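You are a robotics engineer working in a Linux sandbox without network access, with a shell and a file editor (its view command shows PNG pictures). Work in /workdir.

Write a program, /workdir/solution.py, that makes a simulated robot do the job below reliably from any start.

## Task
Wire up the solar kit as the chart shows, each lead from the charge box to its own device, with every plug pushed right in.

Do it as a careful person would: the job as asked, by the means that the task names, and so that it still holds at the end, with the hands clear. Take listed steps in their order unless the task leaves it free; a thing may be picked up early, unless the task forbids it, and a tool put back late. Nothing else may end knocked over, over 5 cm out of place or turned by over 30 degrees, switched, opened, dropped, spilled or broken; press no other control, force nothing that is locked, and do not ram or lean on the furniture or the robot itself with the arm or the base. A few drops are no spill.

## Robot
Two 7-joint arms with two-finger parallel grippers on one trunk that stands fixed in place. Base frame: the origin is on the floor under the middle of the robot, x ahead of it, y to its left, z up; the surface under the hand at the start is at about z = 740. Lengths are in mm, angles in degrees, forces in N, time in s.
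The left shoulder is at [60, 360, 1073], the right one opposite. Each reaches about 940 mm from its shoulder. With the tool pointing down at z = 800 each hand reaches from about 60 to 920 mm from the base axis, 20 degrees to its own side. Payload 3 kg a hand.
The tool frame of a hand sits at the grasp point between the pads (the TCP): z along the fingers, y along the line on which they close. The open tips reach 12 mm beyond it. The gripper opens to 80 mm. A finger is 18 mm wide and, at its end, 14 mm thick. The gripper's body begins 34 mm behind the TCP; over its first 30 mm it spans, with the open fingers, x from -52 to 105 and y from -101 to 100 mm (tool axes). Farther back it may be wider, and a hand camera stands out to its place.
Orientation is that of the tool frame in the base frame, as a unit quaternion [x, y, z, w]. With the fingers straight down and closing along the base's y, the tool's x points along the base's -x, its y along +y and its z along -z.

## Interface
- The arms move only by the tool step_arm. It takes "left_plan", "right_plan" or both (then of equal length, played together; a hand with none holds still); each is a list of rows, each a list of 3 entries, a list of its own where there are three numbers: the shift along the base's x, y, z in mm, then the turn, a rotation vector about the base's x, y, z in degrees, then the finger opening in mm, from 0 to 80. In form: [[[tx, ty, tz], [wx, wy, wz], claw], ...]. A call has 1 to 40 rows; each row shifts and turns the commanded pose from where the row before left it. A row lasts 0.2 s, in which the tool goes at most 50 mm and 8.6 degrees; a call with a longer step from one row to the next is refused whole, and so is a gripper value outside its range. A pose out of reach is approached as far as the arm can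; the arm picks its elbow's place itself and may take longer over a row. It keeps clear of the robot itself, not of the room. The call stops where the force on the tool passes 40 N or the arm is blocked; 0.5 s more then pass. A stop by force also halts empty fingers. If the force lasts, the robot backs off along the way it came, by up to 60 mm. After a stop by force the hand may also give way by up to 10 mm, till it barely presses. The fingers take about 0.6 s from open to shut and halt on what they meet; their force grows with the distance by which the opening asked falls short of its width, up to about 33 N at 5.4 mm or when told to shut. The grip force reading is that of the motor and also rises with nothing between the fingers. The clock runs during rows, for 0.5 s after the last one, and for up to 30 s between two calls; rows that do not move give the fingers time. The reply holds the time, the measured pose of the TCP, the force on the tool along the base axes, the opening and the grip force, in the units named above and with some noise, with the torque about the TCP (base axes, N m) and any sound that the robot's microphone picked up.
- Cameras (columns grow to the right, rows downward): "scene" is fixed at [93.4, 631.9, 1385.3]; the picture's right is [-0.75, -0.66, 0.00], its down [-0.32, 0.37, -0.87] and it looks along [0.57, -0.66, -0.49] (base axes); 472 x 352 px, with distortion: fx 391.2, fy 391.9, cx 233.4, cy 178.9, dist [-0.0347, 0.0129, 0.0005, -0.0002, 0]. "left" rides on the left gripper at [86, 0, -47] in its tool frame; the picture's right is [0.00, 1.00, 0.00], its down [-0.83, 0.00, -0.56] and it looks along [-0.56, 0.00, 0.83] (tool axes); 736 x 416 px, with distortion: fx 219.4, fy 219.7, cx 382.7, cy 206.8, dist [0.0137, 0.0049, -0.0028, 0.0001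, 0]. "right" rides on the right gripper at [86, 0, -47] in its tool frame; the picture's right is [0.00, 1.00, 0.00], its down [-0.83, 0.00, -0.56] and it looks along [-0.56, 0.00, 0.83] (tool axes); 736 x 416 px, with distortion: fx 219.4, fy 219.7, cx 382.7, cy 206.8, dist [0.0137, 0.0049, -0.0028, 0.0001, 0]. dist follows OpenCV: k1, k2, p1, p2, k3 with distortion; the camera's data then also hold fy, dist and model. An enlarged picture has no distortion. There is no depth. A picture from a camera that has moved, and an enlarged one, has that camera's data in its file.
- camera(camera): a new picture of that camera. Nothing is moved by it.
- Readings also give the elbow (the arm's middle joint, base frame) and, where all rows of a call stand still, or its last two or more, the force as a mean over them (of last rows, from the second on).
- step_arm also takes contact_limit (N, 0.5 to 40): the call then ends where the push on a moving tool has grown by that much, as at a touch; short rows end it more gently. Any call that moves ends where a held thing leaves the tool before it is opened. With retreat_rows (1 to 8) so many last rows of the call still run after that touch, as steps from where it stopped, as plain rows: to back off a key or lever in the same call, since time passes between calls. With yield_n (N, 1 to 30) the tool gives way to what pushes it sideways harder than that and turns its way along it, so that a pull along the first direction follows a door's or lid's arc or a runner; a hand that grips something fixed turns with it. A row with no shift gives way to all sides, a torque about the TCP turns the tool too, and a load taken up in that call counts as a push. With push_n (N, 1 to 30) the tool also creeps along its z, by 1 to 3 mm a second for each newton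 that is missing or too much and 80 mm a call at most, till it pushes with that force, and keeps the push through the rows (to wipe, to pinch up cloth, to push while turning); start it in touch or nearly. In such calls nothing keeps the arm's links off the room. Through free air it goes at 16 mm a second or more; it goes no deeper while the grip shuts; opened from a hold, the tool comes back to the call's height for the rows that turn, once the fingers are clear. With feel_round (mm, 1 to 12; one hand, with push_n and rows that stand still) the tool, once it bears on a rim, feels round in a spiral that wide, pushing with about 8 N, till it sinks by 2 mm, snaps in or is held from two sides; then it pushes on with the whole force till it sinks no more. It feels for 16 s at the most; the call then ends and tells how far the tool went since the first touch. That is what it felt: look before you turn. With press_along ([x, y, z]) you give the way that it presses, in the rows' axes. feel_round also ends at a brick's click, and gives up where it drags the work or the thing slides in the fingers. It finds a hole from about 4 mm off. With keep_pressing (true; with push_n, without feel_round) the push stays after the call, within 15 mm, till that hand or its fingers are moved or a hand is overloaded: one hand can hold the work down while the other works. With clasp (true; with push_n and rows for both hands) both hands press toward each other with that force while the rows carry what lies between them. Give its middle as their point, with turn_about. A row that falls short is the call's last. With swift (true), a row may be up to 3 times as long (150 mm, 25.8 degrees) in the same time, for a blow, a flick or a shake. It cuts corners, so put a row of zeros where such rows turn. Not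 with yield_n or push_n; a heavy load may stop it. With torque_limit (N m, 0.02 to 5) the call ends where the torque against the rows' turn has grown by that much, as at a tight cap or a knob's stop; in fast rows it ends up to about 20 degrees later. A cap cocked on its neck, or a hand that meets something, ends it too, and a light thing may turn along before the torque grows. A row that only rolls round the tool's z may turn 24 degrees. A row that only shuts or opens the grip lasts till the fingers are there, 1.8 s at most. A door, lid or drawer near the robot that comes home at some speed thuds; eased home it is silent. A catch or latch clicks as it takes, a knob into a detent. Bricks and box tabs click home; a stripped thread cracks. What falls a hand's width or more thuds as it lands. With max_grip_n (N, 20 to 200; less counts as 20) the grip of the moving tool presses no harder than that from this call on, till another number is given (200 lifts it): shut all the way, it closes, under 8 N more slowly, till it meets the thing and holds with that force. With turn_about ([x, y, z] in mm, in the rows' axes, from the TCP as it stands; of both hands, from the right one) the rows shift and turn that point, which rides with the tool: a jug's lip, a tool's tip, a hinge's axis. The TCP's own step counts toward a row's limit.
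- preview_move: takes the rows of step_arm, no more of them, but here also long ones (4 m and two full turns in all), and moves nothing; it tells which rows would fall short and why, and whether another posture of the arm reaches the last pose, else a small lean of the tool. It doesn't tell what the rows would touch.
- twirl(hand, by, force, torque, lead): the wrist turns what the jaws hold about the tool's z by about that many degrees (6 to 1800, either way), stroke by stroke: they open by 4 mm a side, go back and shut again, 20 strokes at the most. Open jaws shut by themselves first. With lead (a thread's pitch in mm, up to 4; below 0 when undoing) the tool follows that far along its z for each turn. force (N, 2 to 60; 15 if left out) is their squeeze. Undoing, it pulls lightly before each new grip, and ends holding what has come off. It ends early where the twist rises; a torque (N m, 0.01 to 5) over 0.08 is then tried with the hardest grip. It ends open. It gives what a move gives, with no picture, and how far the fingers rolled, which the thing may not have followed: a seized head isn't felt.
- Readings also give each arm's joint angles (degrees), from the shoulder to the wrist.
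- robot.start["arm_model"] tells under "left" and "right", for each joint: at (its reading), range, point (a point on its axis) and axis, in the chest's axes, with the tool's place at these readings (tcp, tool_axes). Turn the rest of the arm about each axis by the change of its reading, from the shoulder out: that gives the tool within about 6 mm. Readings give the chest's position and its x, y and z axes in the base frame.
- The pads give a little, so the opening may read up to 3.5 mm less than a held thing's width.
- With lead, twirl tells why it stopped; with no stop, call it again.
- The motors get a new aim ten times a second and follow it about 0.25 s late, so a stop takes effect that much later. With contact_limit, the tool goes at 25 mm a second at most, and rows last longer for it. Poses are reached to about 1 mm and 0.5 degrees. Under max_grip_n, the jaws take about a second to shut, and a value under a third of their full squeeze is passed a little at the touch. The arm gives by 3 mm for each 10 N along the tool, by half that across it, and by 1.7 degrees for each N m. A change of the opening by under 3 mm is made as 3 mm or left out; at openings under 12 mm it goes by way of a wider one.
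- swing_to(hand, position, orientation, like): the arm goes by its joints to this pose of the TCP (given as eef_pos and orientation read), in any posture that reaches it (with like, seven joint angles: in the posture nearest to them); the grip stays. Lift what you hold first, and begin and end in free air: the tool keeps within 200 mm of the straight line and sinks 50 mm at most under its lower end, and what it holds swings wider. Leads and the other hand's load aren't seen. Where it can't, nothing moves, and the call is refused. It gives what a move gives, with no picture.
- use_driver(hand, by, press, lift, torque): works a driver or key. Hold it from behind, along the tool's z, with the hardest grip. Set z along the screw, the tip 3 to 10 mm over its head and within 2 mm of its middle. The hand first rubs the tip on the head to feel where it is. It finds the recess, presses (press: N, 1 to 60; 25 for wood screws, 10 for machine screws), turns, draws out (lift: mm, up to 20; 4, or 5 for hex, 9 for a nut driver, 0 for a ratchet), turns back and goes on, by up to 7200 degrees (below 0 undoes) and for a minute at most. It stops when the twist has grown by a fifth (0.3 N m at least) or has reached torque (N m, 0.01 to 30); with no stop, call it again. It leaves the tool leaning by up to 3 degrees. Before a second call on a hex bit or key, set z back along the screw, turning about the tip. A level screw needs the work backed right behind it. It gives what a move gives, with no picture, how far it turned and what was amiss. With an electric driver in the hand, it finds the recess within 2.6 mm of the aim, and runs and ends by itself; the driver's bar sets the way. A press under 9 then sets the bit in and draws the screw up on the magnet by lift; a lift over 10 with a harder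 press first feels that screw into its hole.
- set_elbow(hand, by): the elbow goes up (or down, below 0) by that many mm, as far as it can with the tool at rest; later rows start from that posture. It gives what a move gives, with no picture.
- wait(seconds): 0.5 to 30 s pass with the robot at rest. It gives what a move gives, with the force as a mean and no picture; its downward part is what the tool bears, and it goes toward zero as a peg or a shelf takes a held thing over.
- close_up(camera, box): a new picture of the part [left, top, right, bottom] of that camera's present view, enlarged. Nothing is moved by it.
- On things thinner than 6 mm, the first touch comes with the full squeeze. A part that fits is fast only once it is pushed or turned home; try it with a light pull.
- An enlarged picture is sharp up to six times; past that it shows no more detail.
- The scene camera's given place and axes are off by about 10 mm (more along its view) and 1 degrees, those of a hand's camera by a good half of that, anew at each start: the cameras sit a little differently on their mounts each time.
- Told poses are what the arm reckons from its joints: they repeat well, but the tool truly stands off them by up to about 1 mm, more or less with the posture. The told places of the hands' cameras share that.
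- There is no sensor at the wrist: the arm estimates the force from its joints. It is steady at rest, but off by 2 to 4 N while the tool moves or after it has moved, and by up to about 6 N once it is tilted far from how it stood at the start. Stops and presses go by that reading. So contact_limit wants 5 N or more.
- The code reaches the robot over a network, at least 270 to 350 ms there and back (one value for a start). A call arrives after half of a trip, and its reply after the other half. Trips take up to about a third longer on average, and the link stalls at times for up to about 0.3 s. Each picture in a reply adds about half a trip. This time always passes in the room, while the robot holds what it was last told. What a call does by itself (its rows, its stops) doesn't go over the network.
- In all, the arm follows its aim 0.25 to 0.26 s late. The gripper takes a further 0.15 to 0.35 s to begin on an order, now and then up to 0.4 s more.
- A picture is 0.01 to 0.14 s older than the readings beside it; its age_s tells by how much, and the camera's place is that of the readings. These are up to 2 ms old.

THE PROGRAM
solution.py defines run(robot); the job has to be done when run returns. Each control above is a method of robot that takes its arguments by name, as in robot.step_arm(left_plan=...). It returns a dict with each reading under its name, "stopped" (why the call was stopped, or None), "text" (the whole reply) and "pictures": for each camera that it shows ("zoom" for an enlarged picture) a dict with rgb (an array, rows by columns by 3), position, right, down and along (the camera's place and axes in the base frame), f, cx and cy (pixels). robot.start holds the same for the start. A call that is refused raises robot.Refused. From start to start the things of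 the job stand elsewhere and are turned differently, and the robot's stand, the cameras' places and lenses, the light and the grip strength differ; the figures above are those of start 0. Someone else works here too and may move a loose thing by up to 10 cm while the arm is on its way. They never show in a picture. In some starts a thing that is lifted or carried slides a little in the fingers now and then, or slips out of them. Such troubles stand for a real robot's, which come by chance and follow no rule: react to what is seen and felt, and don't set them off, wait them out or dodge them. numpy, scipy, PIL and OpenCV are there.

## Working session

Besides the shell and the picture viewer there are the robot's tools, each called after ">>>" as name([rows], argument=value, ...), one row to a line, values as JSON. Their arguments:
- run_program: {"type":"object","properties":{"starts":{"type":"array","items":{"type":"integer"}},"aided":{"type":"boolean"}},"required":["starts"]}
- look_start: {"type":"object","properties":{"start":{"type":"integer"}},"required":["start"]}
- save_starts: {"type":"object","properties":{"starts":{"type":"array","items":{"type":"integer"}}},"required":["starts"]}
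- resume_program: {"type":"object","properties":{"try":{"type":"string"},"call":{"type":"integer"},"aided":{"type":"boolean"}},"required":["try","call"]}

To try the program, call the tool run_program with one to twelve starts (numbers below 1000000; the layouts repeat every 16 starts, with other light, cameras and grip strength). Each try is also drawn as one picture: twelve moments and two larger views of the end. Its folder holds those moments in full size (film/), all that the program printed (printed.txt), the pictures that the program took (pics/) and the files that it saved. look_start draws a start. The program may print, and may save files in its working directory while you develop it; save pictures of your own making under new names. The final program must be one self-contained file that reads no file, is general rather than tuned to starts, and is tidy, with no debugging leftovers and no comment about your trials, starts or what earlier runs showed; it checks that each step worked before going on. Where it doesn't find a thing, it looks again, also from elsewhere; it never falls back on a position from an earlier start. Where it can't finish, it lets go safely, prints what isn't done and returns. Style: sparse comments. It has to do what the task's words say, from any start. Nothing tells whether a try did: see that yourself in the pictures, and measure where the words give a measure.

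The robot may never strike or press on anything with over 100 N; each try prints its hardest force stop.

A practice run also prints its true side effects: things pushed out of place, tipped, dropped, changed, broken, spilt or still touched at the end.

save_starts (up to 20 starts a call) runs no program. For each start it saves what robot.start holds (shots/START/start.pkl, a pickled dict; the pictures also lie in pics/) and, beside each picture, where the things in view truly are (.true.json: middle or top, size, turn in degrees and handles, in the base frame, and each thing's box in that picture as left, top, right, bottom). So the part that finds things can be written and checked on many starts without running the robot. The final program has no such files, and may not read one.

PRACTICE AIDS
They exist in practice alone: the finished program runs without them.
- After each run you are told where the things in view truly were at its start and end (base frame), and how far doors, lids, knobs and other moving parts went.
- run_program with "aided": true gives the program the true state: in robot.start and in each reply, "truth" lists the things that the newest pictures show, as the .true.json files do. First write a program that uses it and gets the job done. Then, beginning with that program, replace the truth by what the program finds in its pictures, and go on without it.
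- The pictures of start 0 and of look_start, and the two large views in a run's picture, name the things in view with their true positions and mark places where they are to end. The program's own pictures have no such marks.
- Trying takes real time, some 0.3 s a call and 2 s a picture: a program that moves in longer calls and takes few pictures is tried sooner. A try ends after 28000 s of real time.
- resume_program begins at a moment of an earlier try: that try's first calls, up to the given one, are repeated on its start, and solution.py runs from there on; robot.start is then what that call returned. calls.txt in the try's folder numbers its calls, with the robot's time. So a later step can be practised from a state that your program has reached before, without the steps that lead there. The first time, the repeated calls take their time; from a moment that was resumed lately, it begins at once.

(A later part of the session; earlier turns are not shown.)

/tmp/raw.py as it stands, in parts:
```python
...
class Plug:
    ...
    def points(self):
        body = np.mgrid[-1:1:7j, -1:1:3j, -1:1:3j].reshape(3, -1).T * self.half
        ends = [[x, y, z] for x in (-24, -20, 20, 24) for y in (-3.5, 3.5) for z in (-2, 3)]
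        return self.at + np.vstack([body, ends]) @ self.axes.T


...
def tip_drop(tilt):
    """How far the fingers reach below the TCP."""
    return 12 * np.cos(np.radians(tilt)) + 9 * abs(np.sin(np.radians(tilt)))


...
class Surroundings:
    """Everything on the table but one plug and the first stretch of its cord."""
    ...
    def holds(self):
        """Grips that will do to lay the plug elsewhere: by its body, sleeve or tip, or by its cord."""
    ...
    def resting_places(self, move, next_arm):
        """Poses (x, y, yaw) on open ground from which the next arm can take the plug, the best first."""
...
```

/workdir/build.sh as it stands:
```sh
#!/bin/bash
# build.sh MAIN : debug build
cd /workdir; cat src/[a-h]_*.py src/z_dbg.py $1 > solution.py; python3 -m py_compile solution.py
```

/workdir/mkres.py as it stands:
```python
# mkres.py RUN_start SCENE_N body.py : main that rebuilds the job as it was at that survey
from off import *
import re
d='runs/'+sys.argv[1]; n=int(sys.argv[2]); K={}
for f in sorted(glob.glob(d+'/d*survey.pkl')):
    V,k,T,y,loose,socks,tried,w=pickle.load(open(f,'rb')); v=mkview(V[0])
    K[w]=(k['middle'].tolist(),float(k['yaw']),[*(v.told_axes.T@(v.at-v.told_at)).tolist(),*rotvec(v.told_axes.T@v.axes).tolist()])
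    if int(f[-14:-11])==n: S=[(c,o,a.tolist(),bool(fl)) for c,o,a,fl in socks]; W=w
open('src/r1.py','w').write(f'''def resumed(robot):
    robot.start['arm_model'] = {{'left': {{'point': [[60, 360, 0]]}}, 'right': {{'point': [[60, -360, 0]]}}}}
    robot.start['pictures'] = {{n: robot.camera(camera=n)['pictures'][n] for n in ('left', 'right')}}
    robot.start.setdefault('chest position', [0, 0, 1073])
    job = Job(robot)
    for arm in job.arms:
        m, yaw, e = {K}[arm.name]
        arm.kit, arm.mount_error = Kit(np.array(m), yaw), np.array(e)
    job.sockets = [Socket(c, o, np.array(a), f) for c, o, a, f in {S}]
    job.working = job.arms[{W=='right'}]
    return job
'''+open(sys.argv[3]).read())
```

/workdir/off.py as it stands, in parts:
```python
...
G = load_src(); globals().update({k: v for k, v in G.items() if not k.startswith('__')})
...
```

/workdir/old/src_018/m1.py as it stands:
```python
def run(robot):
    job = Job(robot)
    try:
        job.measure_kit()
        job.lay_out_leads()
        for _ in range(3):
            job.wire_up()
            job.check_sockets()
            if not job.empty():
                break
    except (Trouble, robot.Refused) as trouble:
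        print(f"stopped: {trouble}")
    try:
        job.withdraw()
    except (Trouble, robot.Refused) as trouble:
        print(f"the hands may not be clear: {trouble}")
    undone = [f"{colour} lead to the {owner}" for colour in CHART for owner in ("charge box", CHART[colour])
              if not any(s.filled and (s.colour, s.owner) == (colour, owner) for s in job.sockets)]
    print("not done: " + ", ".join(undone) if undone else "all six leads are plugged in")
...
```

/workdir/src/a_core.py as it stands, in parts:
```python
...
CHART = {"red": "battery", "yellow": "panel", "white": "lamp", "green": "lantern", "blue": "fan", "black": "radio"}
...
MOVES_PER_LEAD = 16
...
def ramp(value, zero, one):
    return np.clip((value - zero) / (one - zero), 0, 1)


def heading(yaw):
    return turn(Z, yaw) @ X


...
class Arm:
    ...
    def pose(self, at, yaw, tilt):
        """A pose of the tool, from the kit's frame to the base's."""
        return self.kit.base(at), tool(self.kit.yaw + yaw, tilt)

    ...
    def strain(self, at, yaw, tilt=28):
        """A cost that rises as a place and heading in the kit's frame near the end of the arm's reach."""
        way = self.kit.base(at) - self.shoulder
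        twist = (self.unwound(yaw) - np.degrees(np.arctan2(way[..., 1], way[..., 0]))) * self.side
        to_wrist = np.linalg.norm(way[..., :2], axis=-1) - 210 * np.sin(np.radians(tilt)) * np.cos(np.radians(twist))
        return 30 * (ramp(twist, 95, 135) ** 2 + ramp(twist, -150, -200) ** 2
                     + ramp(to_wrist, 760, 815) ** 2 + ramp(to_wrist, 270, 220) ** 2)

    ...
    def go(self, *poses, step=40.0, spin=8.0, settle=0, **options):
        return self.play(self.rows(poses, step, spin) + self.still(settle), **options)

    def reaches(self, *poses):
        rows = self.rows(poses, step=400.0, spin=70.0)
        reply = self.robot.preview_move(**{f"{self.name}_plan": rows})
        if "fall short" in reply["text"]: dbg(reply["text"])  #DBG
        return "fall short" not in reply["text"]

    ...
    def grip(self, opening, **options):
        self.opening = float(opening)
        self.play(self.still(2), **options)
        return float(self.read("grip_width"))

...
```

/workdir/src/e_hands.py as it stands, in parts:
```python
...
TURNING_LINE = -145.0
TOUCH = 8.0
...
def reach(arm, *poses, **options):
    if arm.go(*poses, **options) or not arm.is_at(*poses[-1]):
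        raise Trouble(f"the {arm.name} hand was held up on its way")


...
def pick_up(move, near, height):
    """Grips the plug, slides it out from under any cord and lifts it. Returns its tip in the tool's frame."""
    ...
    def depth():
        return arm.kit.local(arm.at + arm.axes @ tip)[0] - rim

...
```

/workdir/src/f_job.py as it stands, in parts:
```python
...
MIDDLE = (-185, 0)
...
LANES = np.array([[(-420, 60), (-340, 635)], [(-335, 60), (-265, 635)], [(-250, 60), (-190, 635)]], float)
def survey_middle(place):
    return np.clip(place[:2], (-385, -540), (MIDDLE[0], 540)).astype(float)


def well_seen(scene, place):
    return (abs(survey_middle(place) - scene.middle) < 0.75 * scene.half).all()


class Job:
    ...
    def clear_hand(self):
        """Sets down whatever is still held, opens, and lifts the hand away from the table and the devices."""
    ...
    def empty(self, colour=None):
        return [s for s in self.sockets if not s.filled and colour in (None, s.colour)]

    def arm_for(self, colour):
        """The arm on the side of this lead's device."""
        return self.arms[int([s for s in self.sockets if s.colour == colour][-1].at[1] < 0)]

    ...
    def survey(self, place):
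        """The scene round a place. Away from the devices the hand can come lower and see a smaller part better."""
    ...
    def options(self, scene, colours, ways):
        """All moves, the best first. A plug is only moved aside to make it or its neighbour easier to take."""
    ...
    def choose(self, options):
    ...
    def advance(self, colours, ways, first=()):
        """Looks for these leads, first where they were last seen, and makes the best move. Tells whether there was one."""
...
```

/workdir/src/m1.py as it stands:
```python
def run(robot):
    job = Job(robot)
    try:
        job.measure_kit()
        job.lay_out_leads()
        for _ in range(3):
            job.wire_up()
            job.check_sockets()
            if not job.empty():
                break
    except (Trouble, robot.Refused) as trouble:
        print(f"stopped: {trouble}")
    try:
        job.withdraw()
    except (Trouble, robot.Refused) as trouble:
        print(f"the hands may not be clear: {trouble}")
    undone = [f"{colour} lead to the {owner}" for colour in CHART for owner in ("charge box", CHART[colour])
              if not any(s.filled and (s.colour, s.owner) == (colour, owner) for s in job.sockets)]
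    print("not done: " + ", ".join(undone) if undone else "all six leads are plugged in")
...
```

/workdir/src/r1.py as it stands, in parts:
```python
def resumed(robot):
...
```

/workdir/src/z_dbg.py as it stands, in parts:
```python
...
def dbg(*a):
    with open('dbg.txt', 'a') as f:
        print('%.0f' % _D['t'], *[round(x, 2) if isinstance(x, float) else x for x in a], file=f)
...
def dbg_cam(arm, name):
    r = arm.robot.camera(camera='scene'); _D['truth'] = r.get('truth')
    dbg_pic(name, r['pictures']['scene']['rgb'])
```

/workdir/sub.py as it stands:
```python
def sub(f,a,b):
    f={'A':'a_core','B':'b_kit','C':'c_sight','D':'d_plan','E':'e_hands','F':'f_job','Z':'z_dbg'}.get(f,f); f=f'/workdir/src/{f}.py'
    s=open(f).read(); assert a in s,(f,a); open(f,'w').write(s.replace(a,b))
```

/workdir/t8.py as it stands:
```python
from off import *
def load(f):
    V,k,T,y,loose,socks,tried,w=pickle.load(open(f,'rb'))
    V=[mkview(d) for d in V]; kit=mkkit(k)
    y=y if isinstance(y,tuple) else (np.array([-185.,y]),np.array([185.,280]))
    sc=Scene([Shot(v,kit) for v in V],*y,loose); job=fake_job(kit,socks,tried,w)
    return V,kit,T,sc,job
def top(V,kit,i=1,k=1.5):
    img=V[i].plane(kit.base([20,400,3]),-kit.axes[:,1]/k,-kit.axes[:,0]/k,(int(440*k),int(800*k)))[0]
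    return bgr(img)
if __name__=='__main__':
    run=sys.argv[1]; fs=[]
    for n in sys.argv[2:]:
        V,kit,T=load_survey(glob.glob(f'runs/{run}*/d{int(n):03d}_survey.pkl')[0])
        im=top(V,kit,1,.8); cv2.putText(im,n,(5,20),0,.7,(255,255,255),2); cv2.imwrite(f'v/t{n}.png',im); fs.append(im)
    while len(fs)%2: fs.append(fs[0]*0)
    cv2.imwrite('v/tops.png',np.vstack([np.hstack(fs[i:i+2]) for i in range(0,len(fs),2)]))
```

```bash
cd /workdir && python3 - <<'E'
from sub import sub
sub('A','ramp(to_wrist, 270, 220)','ramp(to_wrist - 2 * tilt, 270, 210)')
sub('A','MOVES_PER_LEAD = 16','MOVES_PER_LEAD = 10')
sub('D','''        self.solid = np.vstack([p.points() for p in self.others + seated] + [np.zeros((0, 3))])
''','''        other_end = [p.cord[:5] for p in self.others if p.colour == plug.colour]
        self.solid = np.vstack([p.points() for p in self.others + seated] + other_end + [np.zeros((0, 3))])
''')
sub('D','''        plug, width = self.plug, 2 * self.plug.half[1]
        tilt = min(socket.tilt - plug.sag, 34)
        at = plug.at - heading(plug.yaw) * socket.set_back
        at[2] = tip_drop(tilt) + 1.2 + max(plug.raised + socket.set_back * np.sin(np.radians(plug.sag)), 0)
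''','''        plug, width = self.plug, 2 * self.plug.half[1]
        widest = 18.0 if plug.raised > 1 else width
        tilt, set_back = min(socket.tilt - plug.sag, 35), np.interp(plug.sag, (-8, -2), (13, socket.set_back))
        at = plug.at - heading(plug.yaw) * set_back
        at[2] = tip_drop(tilt) + 1.2 + max(plug.raised + 8 * np.sin(np.radians(plug.sag)), 0)
''')
sub('D','''width + slack, cost + askew,
                       (width - 2.5, width + 1), socket.set_back, socket=socket)''','''widest + slack, cost + askew,
                       (width - 2.5, widest + 1), set_back, socket=socket)''')
sub('D','''        cost += next_arm.strain(''','''        cost += 6 * ramp(y * next_arm.side, -120, -520)
        cost += next_arm.strain(''')
sub('E','''    for lean in np.diff((0, 0, 4, 8, 12) if depth() < 4.5 else (0, 0, -4, 3, 7)):''','''    for lean in (0, 4, 4):''')
sub('E','''[[[0.0] * 3, [0.0, -float(np.sign(lean)), 0.0], 0.0]] * abs(lean)''','''[[[0.0] * 3, [0.0, -1.0, 0.0], 0.0]] * lean''')
sub('F','120 if move.socket','100 if move.socket')
sub('F','''def well_seen(scene, place):
    return (abs(survey_middle(place) - scene.middle) < 0.75 * scene.half).all()''','''def well_seen(scene, place, closely=False):
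    return (abs(survey_middle(place) - scene.middle) < (0.4 if closely else 0.75) * scene.half).all()''')
sub('F','''        options, wanted = [], [plug for plug in scene.plugs if plug.colour in colours and well_seen(scene, plug.at)]
''','''        options, wanted = [], [p for p in scene.plugs if p.colour in colours and well_seen(scene, p.at, p.score < 0.53)]
''')
sub('F','''if not any(well_seen(s, p) for s in scenes)), None)''','''if not any(well_seen(s, p, True) for s in scenes)), None)''')
sub('F','''        self.working = None
        self.moves_left = dict.fromkeys(CHART, MOVES_PER_LEAD)
        self.sockets, self.tried, self.laid_out = [], [], []
        self.last_seen = {colour: [] for colour in CHART}
        self.detours = dict.fromkeys(CHART, 0)
''','''        self.working = None
        self.sockets, self.tried, self.unsorted, self.lanes = [], [], [], {}
        self.last_seen = {colour: [] for colour in CHART}
        self.moves, self.detours = Counter(), Counter()
''')
sub('A','from dataclasses','from collections import Counter\nfrom dataclasses')
sub('F','self.moves_left[plug.colour] <= 0','self.moves[plug.colour] >= MOVES_PER_LEAD')
sub('F','self.moves_left[colour] -= 1','self.moves[colour] += 1')
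sub('F','self.moves_left[colour] > 0','self.moves[colour] < MOVES_PER_LEAD')
sub('F','''        lane = LANES[sum(self.arm_for(colour) is arm for colour in self.laid_out) % len(LANES)] * (1, arm.side)
''','''        free = LANES[sum(self.arm_for(colour) is arm for colour in self.lanes) % len(LANES)] * (1, arm.side)
        lane = self.lanes.get(near.plug.colour, free)
''')
sub('F','''            self.laid_out.append(colour)
            self.last_seen[colour] = list(move.lane)
''','''            self.unsorted.remove(colour)
            self.lanes[colour], self.last_seen[colour] = move.lane, list(move.lane)
''')
sub('F','''    def lay_out_leads(self):
        """Clears the ground before the sockets, so that no wired lead will come to lie on a loose one."""
        while waiting := [colour for colour in CHART if self.empty(colour) and colour not in self.laid_out]:
            if not self.advance(waiting, self.ways_to_lay_out, [MIDDLE]):
                return
''','''    def out_of_lane(self):
        """A lead that lies along its lane shows just one plug at the lane's inner end."""
        plugs = [plug for plug in self.survey((LANES[:, 0, 0].mean(), 0)).plugs if plug.score > 0.5]
        return [colour for colour, lane in self.lanes.items()
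                if sum(p.colour == colour and np.linalg.norm(p.at[:2] - lane[0]) < 100 for p in plugs) != 1]

    def lay_out_leads(self):
        """Clears the ground before the sockets, so that no wired lead will come to lie on a loose one."""
        self.unsorted = [colour for colour in CHART if self.empty(colour)]
        for _ in range(3):
            while self.advance(self.unsorted, self.ways_to_lay_out, [MIDDLE]):
                pass
            self.unsorted = self.out_of_lane()
            if self.unsorted: dbg('NOTE STRAY', *self.unsorted)  #DBG
            if not self.unsorted:
                break
''')
sub('F','''        order = [colour for colour in CHART if colour not in self.laid_out] + self.laid_out[::-1]
''','''        self.moves, self.detours = Counter(), Counter()
        order = [colour for colour in CHART if colour not in self.lanes] + list(self.lanes)[::-1]
''')
sub('m1',"    print(6 * MOVES_PER_LEAD - sum(job.moves_left.values()), 'moves')  #DBG\n","")
E
cat > src/x8.py <<'E'
def run(robot):
    job = resumed(robot)
    arm = job.working
    place = (-190, 55)
    for height, tilt in ((150, -30), (260, -50), (260, -70), (0, 0)):
        scene = job.survey(place)
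        plug = max((p for p in scene.plugs if p.colour == 'white'), key=lambda p: p.score)
        print('sag', plug.pose.round(1))
        if not height:
            break
        near = Surroundings(scene, plug, job.sockets)
        move = replace(next(near.holds()), arm=arm)
        pick_up(move, near, 62)
        at = arm.place
        print(arm.go(arm.pose([*at[:2], height], move.yaw, tilt), step=14, spin=5, settle=5))
        dbg_cam(arm, 'unkink')
        arm.go(arm.pose(at, move.yaw, tilt / 2), arm.pose(at, move.yaw, 0), step=14, spin=5)
        arm.go(arm.pose(move.at + Z * 2, move.yaw, 0), contact_limit=TOUCH)
        arm.grip(24)
        job.clear_hand()
E
python3 mkres.py 018_start79 13 src/x8.py && ./build.sh src/r1.py
```

```text
(no output)
```

```bash
cd /workdir && awk '$2>=604 && $2<=614' runs/018_start79/calls.txt; tail -22 solution.py | head -5; grep -n "job.working =" solution.py
```

```text
255 606.2 s step_arm
256 606.5 s close_up
257 608.4 s preview_move
258 613.4 s step_arm
    job.working = job.arms[False]
    return job
def run(robot):
    job = resumed(robot)
    arm = job.working
1325:    job.working = job.arms[False]
```

>>> resume_program(try="018_start79", call=255, aided=true)

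```text
start 79: the program ran to its end; ended at 719 s after 59 calls; force stops 0; side effects: none; picture: runs/019_start79/film.png
truly, at the start (base frame, mm): yellow lead middle [600.0, -296.0, 743.0]; yellow plug middle [505.0, -173.0, 747.0], turned 31.0 degrees; yellow plug middle [534.0, -155.0, 747.0], turned 31.0 degrees; red lead middle [705.0, 229.0, 743.0]; red plug middle [704.0, 74.0, 747.0], turned -174.0 degrees; red plug middle [737.0, 77.0, 747.0], turned -174.0 degrees; white lead middle [698.0, -199.0, 742.0]; white plug middle [673.0, -49.0, 747.0], turned 1.0 degrees; white plug middle [707.0, -49.0, 747.0], turned 1.0 degrees; green lead middle [514.0, 208.0, 743.0]; green plug middle [545.0, 56.0, 747.0], turned -162.0 degrees; green plug middle [577.0, 66.0, 747.0], turned -162.0 degrees; black lead middle [652.0, 4.0, 745.0]; black plug middle [682.0, -120.0, 746.0], turned 158.0 degrees; black plug middle [713.0, -133.0, 746.0], turned 158.0 degrees; blue lead middle [507.0, -184.0, 744.0]
truly, at the end (base frame, mm): yellow lead middle [369.0, 283.0, 743.0]; yellow plug middle [355.0, 3.0, 747.0], turned 178.0 degrees; red lead middle [443.0, 260.0, 743.0]; red plug middle [436.0, -18.0, 749.0], turned -176.0 degrees; red plug middle [497.0, 536.0, 747.0], turned -12.0 degrees; white lead middle [545.0, 67.0, 754.0]; white plug middle [594.0, -33.0, 748.0], turned 86.0 degrees; white plug middle [755.0, 120.0, 792.0], turned 67.0 degrees; green lead middle [374.0, -439.0, 743.0]; green plug middle [431.0, -714.0, 749.0], turned -163.0 degrees; green plug middle [359.0, -157.0, 747.0], turned 3.0 degrees; black lead middle [508.0, 207.0, 746.0]; black plug middle [509.0, -22.0, 746.0], turned 41.0 degrees; black plug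 middle [500.0, 359.0, 749.0], turned -149.0 degrees; blue lead middle [427.0, -416.0, 743.0]; blue plug middle [436.0, -142.0, 748.0], turned -5.0 degrees
sag [-185.7   53.8   11.6  286.5  -15.5   -1.3]
None
sag [-181.5   51.3   11.5  314.5  -16.2    8.6]
None
sag [-178.8   50.2    8.1  332.9    1.4   10.7]
None
sag [-176.8   48.4    9.2   -4.     6.5   -0.3]
```

```bash
cd /workdir && python3 - <<'E'
from sub import sub
sub('E','''def lay_down(move, places, guarded):''','''def unkink(move, near):
    """A kink behind the sleeve can hold a plug's nose up. With the nose tipped down, the cord's weight bends it back."""
    arm, at = move.arm, np.array([-200, move.at[1], 260])
    for end in near.fast_ends:
        at[1] = np.clip(at[1], end[1] - 300, end[1] + 300)
    level, tipped = arm.pose(at - Z * 130, move.yaw, 0), arm.pose(at, move.yaw, 50 if move.twist == 180 else -50)
    if arm.reaches(level, tipped):
        reach(arm, level, tipped, step=14, spin=5, settle=5)
        reach(arm, level, step=14, spin=5)


def lay_down(move, places, guarded):''')
sub('D','''        self.scene, self.plug, self.sockets = scene, plug, sockets
''','''        self.scene, self.plug = scene, plug
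        self.fast_ends = [s.at for s in sockets if s.filled and s.colour == plug.colour]
''')
sub('D','''        fast = [s.at for s in self.sockets if s.filled and s.colour == plug.colour]
''','')
sub('D','for end in fast:','for end in self.fast_ends:')
sub('F','''                return
        lay_down(''','''                return
        elif move.plug.sag < -8 and abs(move.behind) < 10 and move.at[0] < TURNING_LINE:
            unkink(move, near)
        lay_down(''')
E
./build.sh src/m1.py; grep -n "def fake_job" -A14 off.py; cat t7.py
```

```text
45:def fake_job(kit, sockets=None, tried=(), working='left'):
46-    class R: start=pickle.load(open('/workdir/shots/0/start.pkl','rb'))
47-    job=Job(R); job.working=job.arms[working=='right']; job.tried=list(tried)
48-    for a in job.arms: a.kit=kit; a.reaches=lambda *p: True
49-    for a in job.arms: a.rest=lambda: None
50-    dev=dict(zip(PAINT,(305,410,200,-195,-425,-305)))
51-    job.sockets=[Socket(*s) for s in sockets] if sockets else [Socket(c,o,np.array([0,y,52.])) for c in PAINT for o,y in (('charge box',BOX_SOCKETS[c]),(CHART[c],dev[c]))]
52-    return job
from t8 import *
G['dbg']=lambda *a: print(a[1],a[2][:3],a[3][0],a[4][:2].round().astype(int),a[5].replace('yaw ','y').replace('tilt ','t').replace('open ','o').replace('behind ','b').replace('cost ','c'),end='; ') if a[0]=='MOVE' else None
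def straight(p,n=45): return np.array([[*(p.at-heading(p.yaw)*(30+5*i))[:2],2] for i in range(n)])
for d in sorted(glob.glob(sys.argv[1])):
    f=sorted(glob.glob(d+'/d*survey.pkl'))[0]; print(f)
    V,kit,T,sc,job=load(f); t0=time.time()
    for k in range(14):
        waiting=[c for c in CHART if c not in job.laid_out]
        if not waiting: break
        ch=job.choose(job.options(sc,waiting,job.ways_to_lay_out))
        if ch is None: print('none'); break
        move,sur=ch; p=move.plug; c=p.colour
        sc.plugs.remove(p); sc.cords[c]=sc.cords[c][distances(sc.cords[c][:,:2],np.vstack([p.cord,p.points()])[:,:2])>7]
        if move.kind=='lay out':
            job.laid_out.append(c); sc.plugs=[q for q in sc.plugs if q.colour!=c]; sc.cords[c]=sc.cords[c][:0]
            continue
        if move.kind=='draw out': q=Plug(c,[sur.open_ground,p.at[1],p.half[2],90*np.sign(p.yaw),0,0])
        else:
            pl=sur.resting_places(move,job.arm_for(c))[0]; print('->',pl.astype(int),end='; ')
            q=Plug(c,[*pl[:2],p.half[2],pl[2]+.2*(p.yaw-pl[2]),0,0])
        q.cord=straight(q); sc.plugs.append(q)
    print('%d moves %.1f s'%(k,time.time()-t0))
```

```bash
cd /workdir && sed -i 's/job.laid_out.append(c)/job.lanes[c]=move.lane/; s/not in job.laid_out/not in job.lanes/; s/q.cord=straight(q);/q.cord=straight(q); q.score=.7;/' t7.py && python3 t7.py 'runs/018_start7[79]' | cut -c1-900; cat > t25.py <<'E'
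from t8 import *
G['dbg']=lambda *a: print(*a) if a[0]=='MOVE' else None
for r,n,cols,ph in (('018_start66',5,['blue','white'],1),('018_start66',10,['white'],1),('018_start66',14,['white'],1),('018_start66',42,['white'],2),('018_start77',15,['red'],2),('018_start79',13,['white'],2),('018_start73',26,['green'],2),('018_start74',25,['green'],2),('018_start79',42,['yellow'],2)):
    V,kit,T,sc,job=load(glob.glob(f'runs/{r}/d{n:03d}_survey.pkl')[0])
    ch=job.choose(job.options(sc,cols,job.ways_to_lay_out if ph==1 else job.ways_to_plug_in))
    if ch and ch[0].kind=='lay aside': print('  ->',ch[1].resting_places(ch[0],job.arm_for(cols[0]))[0])
    if not ch: print(r,n,'none')
E
python3 t25.py
```

```text
runs/018_start77/d001_survey.pkl
lay out gre r [-262   60] y99 t0 o19 b8 c2.8; lay out blu r [-187  -70] y89 t0 o19 b28 c3.7; lay out bla r [-190   77] y89 t0 o19 b28 c4.4; lay out yel l [-225 -160] y253 t0 o19 b-8 c4.6; lay out red l [-96 155] y-51 t20 o26 b28 c6.3; lay out whi l [-96  -6] y56 t20 o26 b28 c6.3; 6 moves 2.2 s
runs/018_start79/d001_survey.pkl
lay out yel l [-264  -93] y301 t0 o19 b0 c2.6; lay out gre r [-225  137] y107 t0 o19 b0 c3.4; lay out blu r [-182   -6] y58 t0 o19 b28 c4.0; draw out red r [-52 162] y0 t35 o0 b0 c9.9; lay out red l [-122  155] y-90 t0 o24 b0 c4.5; lay aside bla r [-99 -67] y68 t20 o22 b-28 c11.3; -> [-145  -60  -45]; lay out bla r [-145  -60] y-58 t0 o28 b0 c3.5; draw out whi r [-83  24] y0 t35 o0 b0 c7.1; lay out whi l [-122   32] y270 t0 o24 b0 c4.8; 9 moves 2.4 s
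MOVE lay out blue right [-173.96  -72.46   14.6 ] yaw 79 tilt 0 open 28 behind -8 cost 8.5 
MOVE lay aside white right [-201.7  -538.35   14.6 ] yaw -79 tilt 0 open 19 behind 28 cost 6.8 
  -> [-169. -323.  -90.]
MOVE lay aside white right [-370.79 -485.02   17.87] yaw -97 tilt 0 open 24 behind -8 cost 4.3 
  -> [-397.69 -359.    -60.  ]
MOVE plug in white left [-359.07 -435.72   16.69] yaw -41 tilt 29 open 23 behind 8 cost 0.5 charge box
MOVE plug in red left [-333.     62.42   18.47] yaw -37 tilt 27 open 27 behind 8 cost 0.0 charge box
MOVE lay aside white left [-185.82   53.37   18.15] yaw -75 tilt 0 open 24 behind 0 cost 6.2 
  -> [-157.     33.22  -60.  ]
MOVE plug in green right [-339.18 -623.2    16.02] yaw -62 tilt 28 open 23 behind 8 cost 1.2 lantern
MOVE plug in green right [-342.59 -625.73   16.97] yaw -73 tilt 25 open 23 behind 8 cost 1.5 lantern
018_start79 42 none
```

>>> run_program(starts=[80,81,82,85,88,91,92,94,95,98,104,111], aided=false)

```text
start 80: the program ran to its end; ended at 1303 s after 530 calls; force stops 0; side effects: none; picture: runs/020_start80/film.png
truly, at the start (base frame, mm): yellow lead middle [502.0, -186.0, 743.0]; yellow plug middle [529.0, -32.0, 747.0], turned -17.0 degrees; yellow plug middle [561.0, -42.0, 747.0], turned -19.0 degrees; red lead middle [657.0, 281.0, 743.0]; red plug middle [695.0, 131.0, 747.0], turned -164.0 degrees; red plug middle [727.0, 141.0, 747.0], turned -160.0 degrees; white lead middle [715.0, -141.0, 742.0]; white plug middle [695.0, 4.0, 747.0], turned 20.0 degrees; white plug middle [727.0, 16.0, 747.0], turned 20.0 degrees; green lead middle [492.0, 214.0, 743.0]; green plug middle [488.0, 58.0, 747.0], turned -175.0 degrees; green plug middle [522.0, 61.0, 747.0],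 turned -175.0 degrees; black lead middle [686.0, 349.0, 744.0]; black plug middle [614.0, 210.0, 746.0], turned 159.0 degrees; black plug middle [645.0, 200.0, 746.0], turned 162.0 degrees; blue lead middle [507.0, -79.0, 742.0]
truly, at the end (base frame, mm): yellow lead middle [636.0, 308.0, 761.0]; yellow plug middle [755.0, 480.0, 792.0], turned -90.0 degrees; yellow plug middle [755.0, 130.0, 792.0], turned -90.0 degrees; red lead middle [614.0, 272.0, 757.0]; red plug middle [755.0, 170.0, 792.0], turned -90.0 degrees; red plug middle [755.0, 375.0, 792.0], turned -90.0 degrees; white lead middle [616.0, 208.0, 759.0]; white plug middle [755.0, 270.0, 792.0], turned -90.0 degrees; white plug middle [755.0, 90.0, 792.0], turned -89.0 degrees; green lead middle [610.0, -49.0, 759.0]; green plug middle [755.0, -125.0, 792.0], turned -90.0 degrees; green plug middle [755.0, 50.0, 792.0], turned -91.0 degrees; black lead middle [642.0, -140.0, 758.0]; black plug middle [754.0, -30.0, 792.0], turned -90.0 degrees; black plug middle [754.0, -236.0, 792.0], turned -88.0 degrees; blue lead middle [639.0, -178.0, 759.0]
could not lay aside the black lead this time: the fingers did not get the black plug as they should
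all six leads are plugged in

start 81: the program ran to its end; ended at 1308 s after 539 calls; force stops 0; side effects: none; picture: runs/020_start81/film.png
truly, at the start (base frame, mm): yellow lead middle [589.0, -284.0, 743.0]; yellow plug middle [531.0, -139.0, 747.0], turned 16.0 degrees; yellow plug middle [564.0, -130.0, 747.0], turned 16.0 degrees; red lead middle [705.0, 302.0, 743.0]; red plug middle [705.0, 146.0, 747.0], turned -174.0 degrees; red plug middle [739.0, 150.0, 747.0], turned -173.0 degrees; white lead middle [687.0, -254.0, 744.0]; white plug middle [702.0, -99.0, 747.0], turned -12.0 degrees; white plug middle [736.0, -106.0, 747.0], turned -8.0 degrees; green lead middle [608.0, 166.0, 743.0]; green plug middle [501.0, 51.0, 747.0], turned 146.0 degrees; green plug middle [529.0, 32.0, 747.0], turned 144.0 degrees; black lead middle [572.0, 186.0, 744.0]; black plug middle [634.0, 43.0, 746.0], turned -151.0 degrees; black plug middle [665.0, 63.0, 746.0], turned -158.0 degrees; blue lead middle [714.0, -174.0, 742.0]
truly, at the end (base frame, mm): yellow lead middle [635.0, 255.0, 763.0]; yellow plug middle [754.0, 430.0, 792.0], turned -90.0 degrees; yellow plug middle [755.0, 80.0, 792.0], turned -90.0 degrees; red lead middle [613.0, 219.0, 759.0]; red plug middle [755.0, 120.0, 792.0], turned -90.0 degrees; red plug middle [755.0, 325.0, 792.0], turned -90.0 degrees; white lead middle [613.0, 119.0, 766.0]; white plug middle [754.0, 40.0, 792.0], turned -28.0 degrees; white plug middle [755.0, 220.0, 792.0], turned -90.0 degrees; green lead middle [611.0, -101.0, 759.0]; green plug middle [754.0, -175.0, 792.0], turned -90.0 degrees; green plug middle [755.0, 0.0, 792.0], turned -90.0 degrees; black lead middle [613.0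, -187.0, 758.0]; black plug middle [754.0, -285.0, 792.0], turned -90.0 degrees; black plug middle [754.0, -80.0, 792.0], turned -90.0 degrees; blue lead middle [640.0, -223.0, 759.0]
all six leads are plugged in

start 82: the program ran to its end; ended at 1169 s after 475 calls; force stops 0; side effects: none; picture: runs/020_start82/film.png
truly, at the start (base frame, mm): yellow lead middle [627.0, -221.0, 745.0]; yellow plug middle [526.0, -100.0, 747.0], turned 30.0 degrees; yellow plug middle [557.0, -85.0, 747.0], turned 28.0 degrees; red lead middle [655.0, 178.0, 743.0]; red plug middle [630.0, 30.0, 747.0], turned -175.0 degrees; red plug middle [665.0, 19.0, 747.0], turned -179.0 degrees; white lead middle [677.0, -185.0, 745.0]; white plug middle [701.0, -32.0, 747.0], turned -15.0 degrees; white plug middle [734.0, -40.0, 747.0], turned -18.0 degrees; green lead middle [545.0, 313.0, 743.0]; green plug middle [514.0, 157.0, 747.0], turned 172.0 degrees; green plug middle [550.0, 162.0, 747.0], turned -179.0 degrees; black lead middle [613.0, 285.0, 742.0]; black plug middle [606.0, 122.0, 746.0], turned -173.0 degrees; black plug middle [656.0, 144.0, 746.0], turned 174.0 degrees; blue lead middle [627.0, -225.0, 744.0]
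truly, at the end (base frame, mm): yellow lead middle [635.0, 256.0, 761.0]; yellow plug middle [755.0, 430.0, 792.0], turned -90.0 degrees; yellow plug middle [755.0, 80.0, 792.0], turned -90.0 degrees; red lead middle [613.0, 219.0, 758.0]; red plug middle [755.0, 120.0, 792.0], turned -90.0 degrees; red plug middle [755.0, 325.0, 792.0], turned -90.0 degrees; white lead middle [619.0, 122.0, 765.0]; white plug middle [755.0, 40.0, 792.0], turned 168.0 degrees; white plug middle [755.0, 220.0, 792.0], turned -90.0 degrees; green lead middle [610.0, -100.0, 759.0]; green plug middle [755.0, -175.0, 792.0], turned -90.0 degrees; green plug middle [755.0, 0.0, 792.0], turned -90.0 degrees; black lead middle [612.0, -188.0, 759.0]; black plug middle [754.0, -285.0, 792.0], turned -90.0 degrees; black plug middle [754.0, -80.0, 792.0], turned -90.0 degrees; blue lead middle [640.0, -223.0, 758.0]
could not lay out the blue lead this time: something lies under the fingers
all six leads are plugged in

start 85: the program ran to its end; ended at 1257 s after 533 calls; force stops 0; side effects: none; picture: runs/020_start85/film.png
truly, at the start (base frame, mm): yellow lead middle [545.0, -424.0, 743.0]; yellow plug middle [548.0, -268.0, 747.0], turned -7.0 degrees; yellow plug middle [582.0, -272.0, 747.0], turned -7.0 degrees; red lead middle [720.0, 98.0, 742.0]; red plug middle [691.0, -44.0, 747.0], turned 153.0 degrees; red plug middle [722.0, -60.0, 747.0], turned 153.0 degrees; white lead middle [647.0, -348.0, 743.0]; white plug middle [682.0, -197.0, 747.0], turned -19.0 degrees; white plug middle [714.0, -208.0, 747.0], turned -19.0 degrees; green lead middle [541.0, 150.0, 743.0]; green plug middle [513.0, -3.0, 747.0], turned 176.0 degrees; green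 plug middle [547.0, -6.0, 747.0], turned 176.0 degrees; black lead middle [611.0, 113.0, 742.0]; black plug middle [608.0, -42.0, 746.0], turned -175.0 degrees; black plug middle [642.0, -39.0, 746.0], turned -175.0 degrees; blue lead middle [505.0, -245.0, 742.0]
truly, at the end (base frame, mm): yellow lead middle [646.0, 151.0, 760.0]; yellow plug middle [755.0, -20.0, 792.0], turned -90.0 degrees; yellow plug middle [755.0, 330.0, 792.0], turned -90.0 degrees; red lead middle [616.0, 108.0, 756.0]; red plug middle [755.0, 20.0, 792.0], turned -90.0 degrees; red plug middle [754.0, 225.0, 792.0], turned -90.0 degrees; white lead middle [653.0, -4.0, 761.0]; white plug middle [755.0, -60.0, 792.0], turned -147.0 degrees; white plug middle [755.0, 120.0, 792.0], turned -90.0 degrees; green lead middle [609.0, -199.0, 760.0]; green plug middle [754.0, -275.0, 792.0], turned -90.0 degrees; green plug middle [755.0, -100.0, 792.0], turned -90.0 degrees; black lead middle [614.0, -290.0, 756.0]; black plug middle [754.0, -385.0, 792.0], turned -90.0 degrees; black plug middle [754.0, -180.0, 792.0], turned -90.0 degrees; blue lead middle [638.0, -321.0, 762.0]
could not plug in the green lead this time: the right hand was held up on its way
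all six leads are plugged in

start 88: the program ran to its end; ended at 1212 s after 499 calls; force stops 0; side effects: none; picture: runs/020_start88/film.png
truly, at the start (base frame, mm): yellow lead middle [571.0, -316.0, 743.0]; yellow plug middle [495.0, -180.0, 747.0], turned 23.0 degrees; yellow plug middle [526.0, -167.0, 747.0], turned 23.0 degrees; red lead middle [623.0, 208.0, 744.0]; red plug middle [640.0, 52.0, 748.0], turned -171.0 degrees; red plug middle [669.0, 61.0, 747.0], turned -168.0 degrees; white lead middle [673.0, -329.0, 743.0]; white plug middle [630.0, -182.0, 747.0], turned 14.0 degrees; white plug middle [663.0, -174.0, 747.0], turned 14.0 degrees; green lead middle [542.0, 68.0, 744.0]; green plug middle [435.0, -46.0, 747.0], turned 143.0 degrees; green plug middle [463.0, -66.0, 747.0], turned 143.0 degrees; black lead middle [640.0, 135.0, 743.0]; black plug middle [625.0, -20.0, 746.0], turned -180.0 degrees; black plug middle [659.0, -19.0, 746.0], turned -179.0 degrees; blue lead middle [638.0, -240.0, 742.0]
truly, at the end (base frame, mm): yellow lead middle [586.0, 209.0, 761.0]; yellow plug middle [705.0, 380.0, 792.0], turned -90.0 degrees; yellow plug middle [705.0, 30.0, 792.0], turned -90.0 degrees; red lead middle [563.0, 180.0, 759.0]; red plug middle [705.0, 70.0, 792.0], turned 100.0 degrees; red plug middle [705.0, 275.0, 791.0], turned -90.0 degrees; white lead middle [560.0, 93.0, 759.0]; white plug middle [705.0, 170.0, 791.0], turned -90.0 degrees; white plug middle [705.0, -10.0, 792.0], turned -90.0 degrees; green lead middle [562.0, -148.0, 757.0]; green plug middle [705.0, -225.0, 792.0], turned -90.0 degrees; green plug middle [704.0, -50.0, 793.0], turned -90.0 degrees; black lead middle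 [562.0, -242.0, 758.0]; black plug middle [704.0, -335.0, 792.0], turned -90.0 degrees; black plug middle [704.0, -130.0, 791.0], turned -90.0 degrees; blue lead middle [590.0, -273.0, 759.0]
all six leads are plugged in

start 91: the program ran to its end; ended at 1151 s after 453 calls; force stops 0; side effects: none; picture: runs/020_start91/film.png
truly, at the start (base frame, mm): yellow lead middle [544.0, -189.0, 743.0]; yellow plug middle [525.0, -34.0, 747.0], turned 0.0 degrees; yellow plug middle [559.0, -34.0, 747.0], turned 0.0 degrees; red lead middle [707.0, 237.0, 743.0]; red plug middle [683.0, 83.0, 747.0], turned 177.0 degrees; red plug middle [717.0, 81.0, 747.0], turned 177.0 degrees; white lead middle [720.0, -246.0, 743.0]; white plug middle [698.0, -92.0, 747.0], turned 1.0 degrees; white plug middle [733.0, -90.0, 747.0], turned 2.0 degrees; green lead middle [602.0, 292.0, 744.0]; green plug middle [524.0, 156.0, 747.0], turned 161.0 degrees; green plug middle [556.0, 144.0, 747.0], turned 164.0 degrees; black lead middle [593.0, 299.0, 743.0]; black plug middle [617.0, 146.0, 746.0], turned -168.0 degrees; black plug middle [651.0, 155.0, 746.0], turned -168.0 degrees; blue lead middle [652.0, -93.0, 742.0]
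truly, at the end (base frame, mm): yellow lead middle [636.0, 258.0, 760.0]; yellow plug middle [755.0, 430.0, 792.0], turned -90.0 degrees; yellow plug middle [755.0, 80.0, 792.0], turned -90.0 degrees; red lead middle [614.0, 223.0, 756.0]; red plug middle [755.0, 120.0, 792.0], turned -90.0 degrees; red plug middle [755.0, 325.0, 792.0], turned -90.0 degrees; white lead middle [611.0, 140.0, 759.0]; white plug middle [754.0, 220.0, 791.0], turned -90.0 degrees; white plug middle [755.0, 40.0, 792.0], turned -90.0 degrees; green lead middle [610.0, -100.0, 760.0]; green plug middle [754.0, -175.0, 792.0], turned -90.0 degrees; green plug middle [755.0, 0.0, 792.0], turned -90.0 degrees; black lead middle [614.0, -189.0, 756.0]; black plug middle [754.0, -285.0, 792.0], turned -90.0 degrees; black plug middle [754.0, -80.0, 792.0], turned -90.0 degrees; blue lead middle [638.0, -222.0, 763.0]
all six leads are plugged in

start 92: the program ran to its end; ended at 1308 s after 542 calls; force stops 0; side effects: none; picture: runs/020_start92/film.png
truly, at the start (base frame, mm): yellow lead middle [590.0, -316.0, 745.0]; yellow plug middle [496.0, -193.0, 747.0], turned 24.0 degrees; yellow plug middle [526.0, -174.0, 747.0], turned 32.0 degrees; red lead middle [699.0, 203.0, 742.0]; red plug middle [679.0, 53.0, 747.0], turned 167.0 degrees; red plug middle [713.0, 45.0, 747.0], turned 167.0 degrees; white lead middle [653.0, -300.0, 743.0]; white plug middle [694.0, -150.0, 747.0], turned -22.0 degrees; white plug middle [726.0, -162.0, 747.0], turned -22.0 degrees; green lead middle [509.0, 69.0, 743.0]; green plug middle [506.0, -87.0, 747.0], turned -175.0 degrees; green plug middle [540.0, -84.0, 747.0], turned -175.0 degrees; black lead middle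 [635.0, 130.0, 742.0]; black plug middle [644.0, -19.0, 746.0], turned 176.0 degrees; black plug middle [678.0, -21.0, 746.0], turned 176.0 degrees; blue lead middle [541.0, -238.0, 742.0]
truly, at the end (base frame, mm): yellow lead middle [637.0, 156.0, 759.0]; yellow plug middle [755.0, 330.0, 792.0], turned -90.0 degrees; yellow plug middle [755.0, -20.0, 791.0], turned -90.0 degrees; red lead middle [614.0, 125.0, 759.0]; red plug middle [755.0, 20.0, 792.0], turned 61.0 degrees; red plug middle [755.0, 225.0, 792.0], turned -90.0 degrees; white lead middle [614.0, 46.0, 757.0]; white plug middle [755.0, 120.0, 792.0], turned -90.0 degrees; white plug middle [755.0, -60.0, 792.0], turned -90.0 degrees; green lead middle [610.0, -199.0, 760.0]; green plug middle [754.0, -275.0, 792.0], turned -90.0 degrees; green plug middle [755.0, -100.0, 792.0], turned -90.0 degrees; black lead middle [616.0, -306.0, 757.0]; black plug middle [754.0, -385.0, 792.0], turned -90.0 degrees; black plug middle [754.0, -180.0, 792.0], turned -90.0 degrees; blue lead middle [642.0, -322.0, 758.0]
could not lay out the blue lead this time: something lies under the fingers
could not lay out the blue lead this time: something lies under the fingers
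all six leads are plugged in

start 94: the program ran to its end; ended at 1139 s after 472 calls; force stops 0; side effects: none; picture: runs/020_start94/film.png
truly, at the start (base frame, mm): yellow lead middle [578.0, -358.0, 743.0]; yellow plug middle [514.0, -215.0, 747.0], turned 17.0 degrees; yellow plug middle [546.0, -206.0, 747.0], turned 17.0 degrees; red lead middle [730.0, 123.0, 744.0]; red plug middle [698.0, -25.0, 747.0], turned 166.0 degrees; red plug middle [731.0, -34.0, 747.0], turned 166.0 degrees; white lead middle [692.0, -341.0, 743.0]; white plug middle [675.0, -186.0, 747.0], turned 0.0 degrees; white plug middle [709.0, -186.0, 747.0], turned 0.0 degrees; green lead middle [521.0, 26.0, 743.0]; green plug middle [532.0, -129.0, 747.0], turned -170.0 degrees; green plug middle [566.0, -123.0, 747.0], turned -170.0 degrees; black lead middle [682.0, 100.0, 742.0]; black plug middle [610.0, -38.0, 746.0], turned 158.0 degrees; black plug middle [641.0, -50.0, 746.0], turned 158.0 degrees; blue lead middle [542.0, -387.0, 743.0]
truly, at the end (base frame, mm): yellow lead middle [635.0, 103.0, 764.0]; yellow plug middle [754.0, 280.0, 792.0], turned -90.0 degrees; yellow plug middle [755.0, -70.0, 792.0], turned -90.0 degrees; red lead middle [612.0, 63.0, 758.0]; red plug middle [755.0, -30.0, 792.0], turned -90.0 degrees; red plug middle [755.0, 175.0, 792.0], turned -90.0 degrees; white lead middle [617.0, -31.0, 768.0]; white plug middle [755.0, -110.0, 792.0], turned -51.0 degrees; white plug middle [754.0, 70.0, 791.0], turned -90.0 degrees; green lead middle [611.0, -249.0, 759.0]; green plug middle [755.0, -325.0, 792.0], turned -90.0 degrees; green plug middle [755.0, -150.0, 792.0], turned -90.0 degrees; black lead middle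 [614.0, -339.0, 756.0]; black plug middle [754.0, -435.0, 792.0], turned -90.0 degrees; black plug middle [754.0, -230.0, 792.0], turned -90.0 degrees; blue lead middle [638.0, -372.0, 764.0]
all six leads are plugged in

start 95: the program ran to its end; ended at 1185 s after 493 calls; force stops 0; side effects: none; picture: runs/020_start95/film.png
truly, at the start (base frame, mm): yellow lead middle [600.0, -296.0, 743.0]; yellow plug middle [505.0, -173.0, 747.0], turned 31.0 degrees; yellow plug middle [534.0, -155.0, 747.0], turned 31.0 degrees; red lead middle [705.0, 229.0, 743.0]; red plug middle [704.0, 74.0, 747.0], turned -174.0 degrees; red plug middle [737.0, 77.0, 747.0], turned -174.0 degrees; white lead middle [698.0, -199.0, 742.0]; white plug middle [673.0, -49.0, 747.0], turned 1.0 degrees; white plug middle [707.0, -49.0, 747.0], turned 1.0 degrees; green lead middle [514.0, 208.0, 743.0]; green plug middle [545.0, 56.0, 747.0], turned -162.0 degrees; green plug middle [577.0, 66.0, 747.0], turned -162.0 degrees; black lead middle [652.0, 4.0, 745.0]; black plug middle [682.0, -120.0, 746.0], turned 158.0 degrees; black plug middle [713.0, -133.0, 746.0], turned 158.0 degrees; blue lead middle [507.0, -184.0, 744.0]
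truly, at the end (base frame, mm): yellow lead middle [636.0, 158.0, 761.0]; yellow plug middle [755.0, 330.0, 792.0], turned -90.0 degrees; yellow plug middle [755.0, -20.0, 792.0], turned -90.0 degrees; red lead middle [613.0, 125.0, 758.0]; red plug middle [755.0, 20.0, 792.0], turned -90.0 degrees; red plug middle [755.0, 225.0, 792.0], turned -90.0 degrees; white lead middle [614.0, 36.0, 757.0]; white plug middle [755.0, 120.0, 792.0], turned -90.0 degrees; white plug middle [755.0, -60.0, 792.0], turned -90.0 degrees; green lead middle [610.0, -199.0, 758.0]; green plug middle [755.0, -275.0, 792.0], turned -90.0 degrees; green plug middle [755.0, -100.0, 792.0], turned -90.0 degrees; black lead middle [644.0, -338.0, 760.0]; black plug middle [754.0, -385.0, 792.0], turned -90.0 degrees; black plug middle [754.0, -180.0, 792.0], turned -90.0 degrees; blue lead middle [637.0, -324.0, 761.0]
could not lay aside the black lead this time: the fingers did not get the black plug as they should
could not lay out the black lead this time: something lies under the fingers
all six leads are plugged in

start 98: the program ran to its end; ended at 1129 s after 450 calls; force stops 0; side effects: none; picture: runs/020_start98/film.png
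truly, at the start (base frame, mm): yellow lead middle [627.0, -221.0, 745.0]; yellow plug middle [526.0, -100.0, 747.0], turned 30.0 degrees; yellow plug middle [557.0, -85.0, 747.0], turned 28.0 degrees; red lead middle [655.0, 178.0, 743.0]; red plug middle [630.0, 30.0, 747.0], turned -175.0 degrees; red plug middle [665.0, 19.0, 747.0], turned -179.0 degrees; white lead middle [677.0, -185.0, 745.0]; white plug middle [701.0, -32.0, 747.0], turned -15.0 degrees; white plug middle [734.0, -40.0, 747.0], turned -18.0 degrees; green lead middle [545.0, 313.0, 743.0]; green plug middle [514.0, 157.0, 747.0], turned 172.0 degrees; green plug middle [550.0, 162.0, 747.0], turned -179.0 degrees; black lead middle [613.0, 285.0, 742.0]; black plug middle [606.0, 122.0, 746.0], turned -173.0 degrees; black plug middle [656.0, 144.0, 746.0], turned 174.0 degrees; blue lead middle [627.0, -225.0, 744.0]
truly, at the end (base frame, mm): yellow lead middle [635.0, 256.0, 761.0]; yellow plug middle [755.0, 430.0, 792.0], turned -90.0 degrees; yellow plug middle [755.0, 80.0, 792.0], turned -90.0 degrees; red lead middle [612.0, 219.0, 759.0]; red plug middle [755.0, 120.0, 793.0], turned -90.0 degrees; red plug middle [755.0, 325.0, 792.0], turned -90.0 degrees; white lead middle [619.0, 117.0, 767.0]; white plug middle [755.0, 40.0, 792.0], turned -38.0 degrees; white plug middle [755.0, 220.0, 792.0], turned -90.0 degrees; green lead middle [610.0, -100.0, 759.0]; green plug middle [755.0, -175.0, 792.0], turned -90.0 degrees; green plug middle [755.0, 0.0, 792.0], turned -90.0 degrees; black lead middle [612.0, -188.0, 758.0]; black plug middle [754.0, -285.0, 792.0], turned -90.0 degrees; black plug middle [754.0, -80.0, 792.0], turned -90.0 degrees; blue lead middle [641.0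, -223.0, 758.0]
all six leads are plugged in

start 104: the program ran to its end; ended at 1588 s after 658 calls; force stops 0; side effects: none; picture: runs/020_start104/film.png
truly, at the start (base frame, mm): yellow lead middle [571.0, -316.0, 743.0]; yellow plug middle [495.0, -180.0, 747.0], turned 23.0 degrees; yellow plug middle [526.0, -167.0, 747.0], turned 23.0 degrees; red lead middle [623.0, 208.0, 744.0]; red plug middle [640.0, 52.0, 748.0], turned -171.0 degrees; red plug middle [669.0, 61.0, 747.0], turned -168.0 degrees; white lead middle [673.0, -329.0, 743.0]; white plug middle [630.0, -182.0, 747.0], turned 14.0 degrees; white plug middle [663.0, -174.0, 747.0], turned 14.0 degrees; green lead middle [542.0, 68.0, 744.0]; green plug middle [435.0, -46.0, 747.0], turned 143.0 degrees; green plug middle [463.0, -66.0, 747.0], turned 143.0 degrees; black lead middle [640.0, 135.0, 743.0]; black plug middle [625.0, -20.0, 746.0], turned -180.0 degrees; black plug middle [659.0, -19.0, 746.0], turned -179.0 degrees; blue lead middle [638.0, -240.0, 742.0]
truly, at the end (base frame, mm): yellow lead middle [586.0, 209.0, 760.0]; yellow plug middle [705.0, 380.0, 792.0], turned -90.0 degrees; yellow plug middle [705.0, 30.0, 792.0], turned -90.0 degrees; red lead middle [562.0, 175.0, 760.0]; red plug middle [704.0, 70.0, 793.0], turned -90.0 degrees; red plug middle [705.0, 275.0, 792.0], turned -90.0 degrees; white lead middle [562.0, 97.0, 758.0]; white plug middle [705.0, 170.0, 792.0], turned -90.0 degrees; white plug middle [705.0, -10.0, 792.0], turned -90.0 degrees; green lead middle [564.0, -159.0, 768.0]; green plug middle [705.0, -50.0, 792.0], turned 90.0 degrees; green plug middle [704.0, -225.0, 793.0], turned -90.0 degrees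; black lead middle [565.0, -233.0, 780.0]; black plug middle [704.0, -130.0, 791.0], turned -90.0 degrees; black plug middle [704.0, -335.0, 792.0], turned -90.0 degrees; blue lead middle [594.0, -271.0, 758.0]
could not plug in the black lead this time: the fingers did not get the black plug as they should
could not plug in the black lead this time: the fingers did not get the black plug as they should
could not plug in the black lead this time: the fingers did not get the black plug as they should
could not plug in the black lead this time: the fingers did not get the black plug as they should
could not plug in the black lead this time: the fingers did not get the black plug as they should
all six leads are plugged in

start 111: the program ran to its end; ended at 1155 s after 486 calls; force stops 0; side effects: none; picture: runs/020_start111/film.png
truly, at the start (base frame, mm): yellow lead middle [600.0, -296.0, 743.0]; yellow plug middle [505.0, -173.0, 747.0], turned 31.0 degrees; yellow plug middle [534.0, -155.0, 747.0], turned 31.0 degrees; red lead middle [705.0, 229.0, 743.0]; red plug middle [704.0, 74.0, 747.0], turned -174.0 degrees; red plug middle [737.0, 77.0, 747.0], turned -174.0 degrees; white lead middle [698.0, -199.0, 742.0]; white plug middle [673.0, -49.0, 747.0], turned 1.0 degrees; white plug middle [707.0, -49.0, 747.0], turned 1.0 degrees; green lead middle [514.0, 208.0, 743.0]; green plug middle [545.0, 56.0, 747.0], turned -162.0 degrees; green plug middle [577.0, 66.0, 747.0], turned -162.0 degrees; black lead middle [652.0, 4.0, 745.0]; black plug middle [682.0, -120.0, 746.0], turned 158.0 degrees; black plug middle [713.0, -133.0, 746.0], turned 158.0 degrees; blue lead middle [507.0, -184.0, 744.0]
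truly, at the end (base frame, mm): yellow lead middle [636.0, 158.0, 761.0]; yellow plug middle [755.0, 330.0, 792.0], turned -90.0 degrees; yellow plug middle [755.0, -20.0, 792.0], turned -90.0 degrees; red lead middle [613.0, 125.0, 758.0]; red plug middle [755.0, 20.0, 792.0], turned -90.0 degrees; red plug middle [755.0, 225.0, 792.0], turned -90.0 degrees; white lead middle [614.0, 36.0, 758.0]; white plug middle [755.0, 120.0, 792.0], turned -90.0 degrees; white plug middle [755.0, -60.0, 792.0], turned -90.0 degrees; green lead middle [611.0, -201.0, 759.0]; green plug middle [755.0, -275.0, 792.0], turned -90.0 degrees; green plug middle [755.0, -100.0, 792.0], turned -90.0 degrees; black lead middle [641.0, -337.0, 760.0]; black plug middle [754.0, -385.0, 792.0], turned -90.0 degrees; black plug middle [754.0, -180.0, 792.0], turned -90.0 degrees; blue lead middle [637.0, -324.0, 761.0]
could not lay out the black lead this time: something lies under the fingers
could not lay aside the black lead this time: the fingers did not get the black plug as they should
all six leads are plugged in
```

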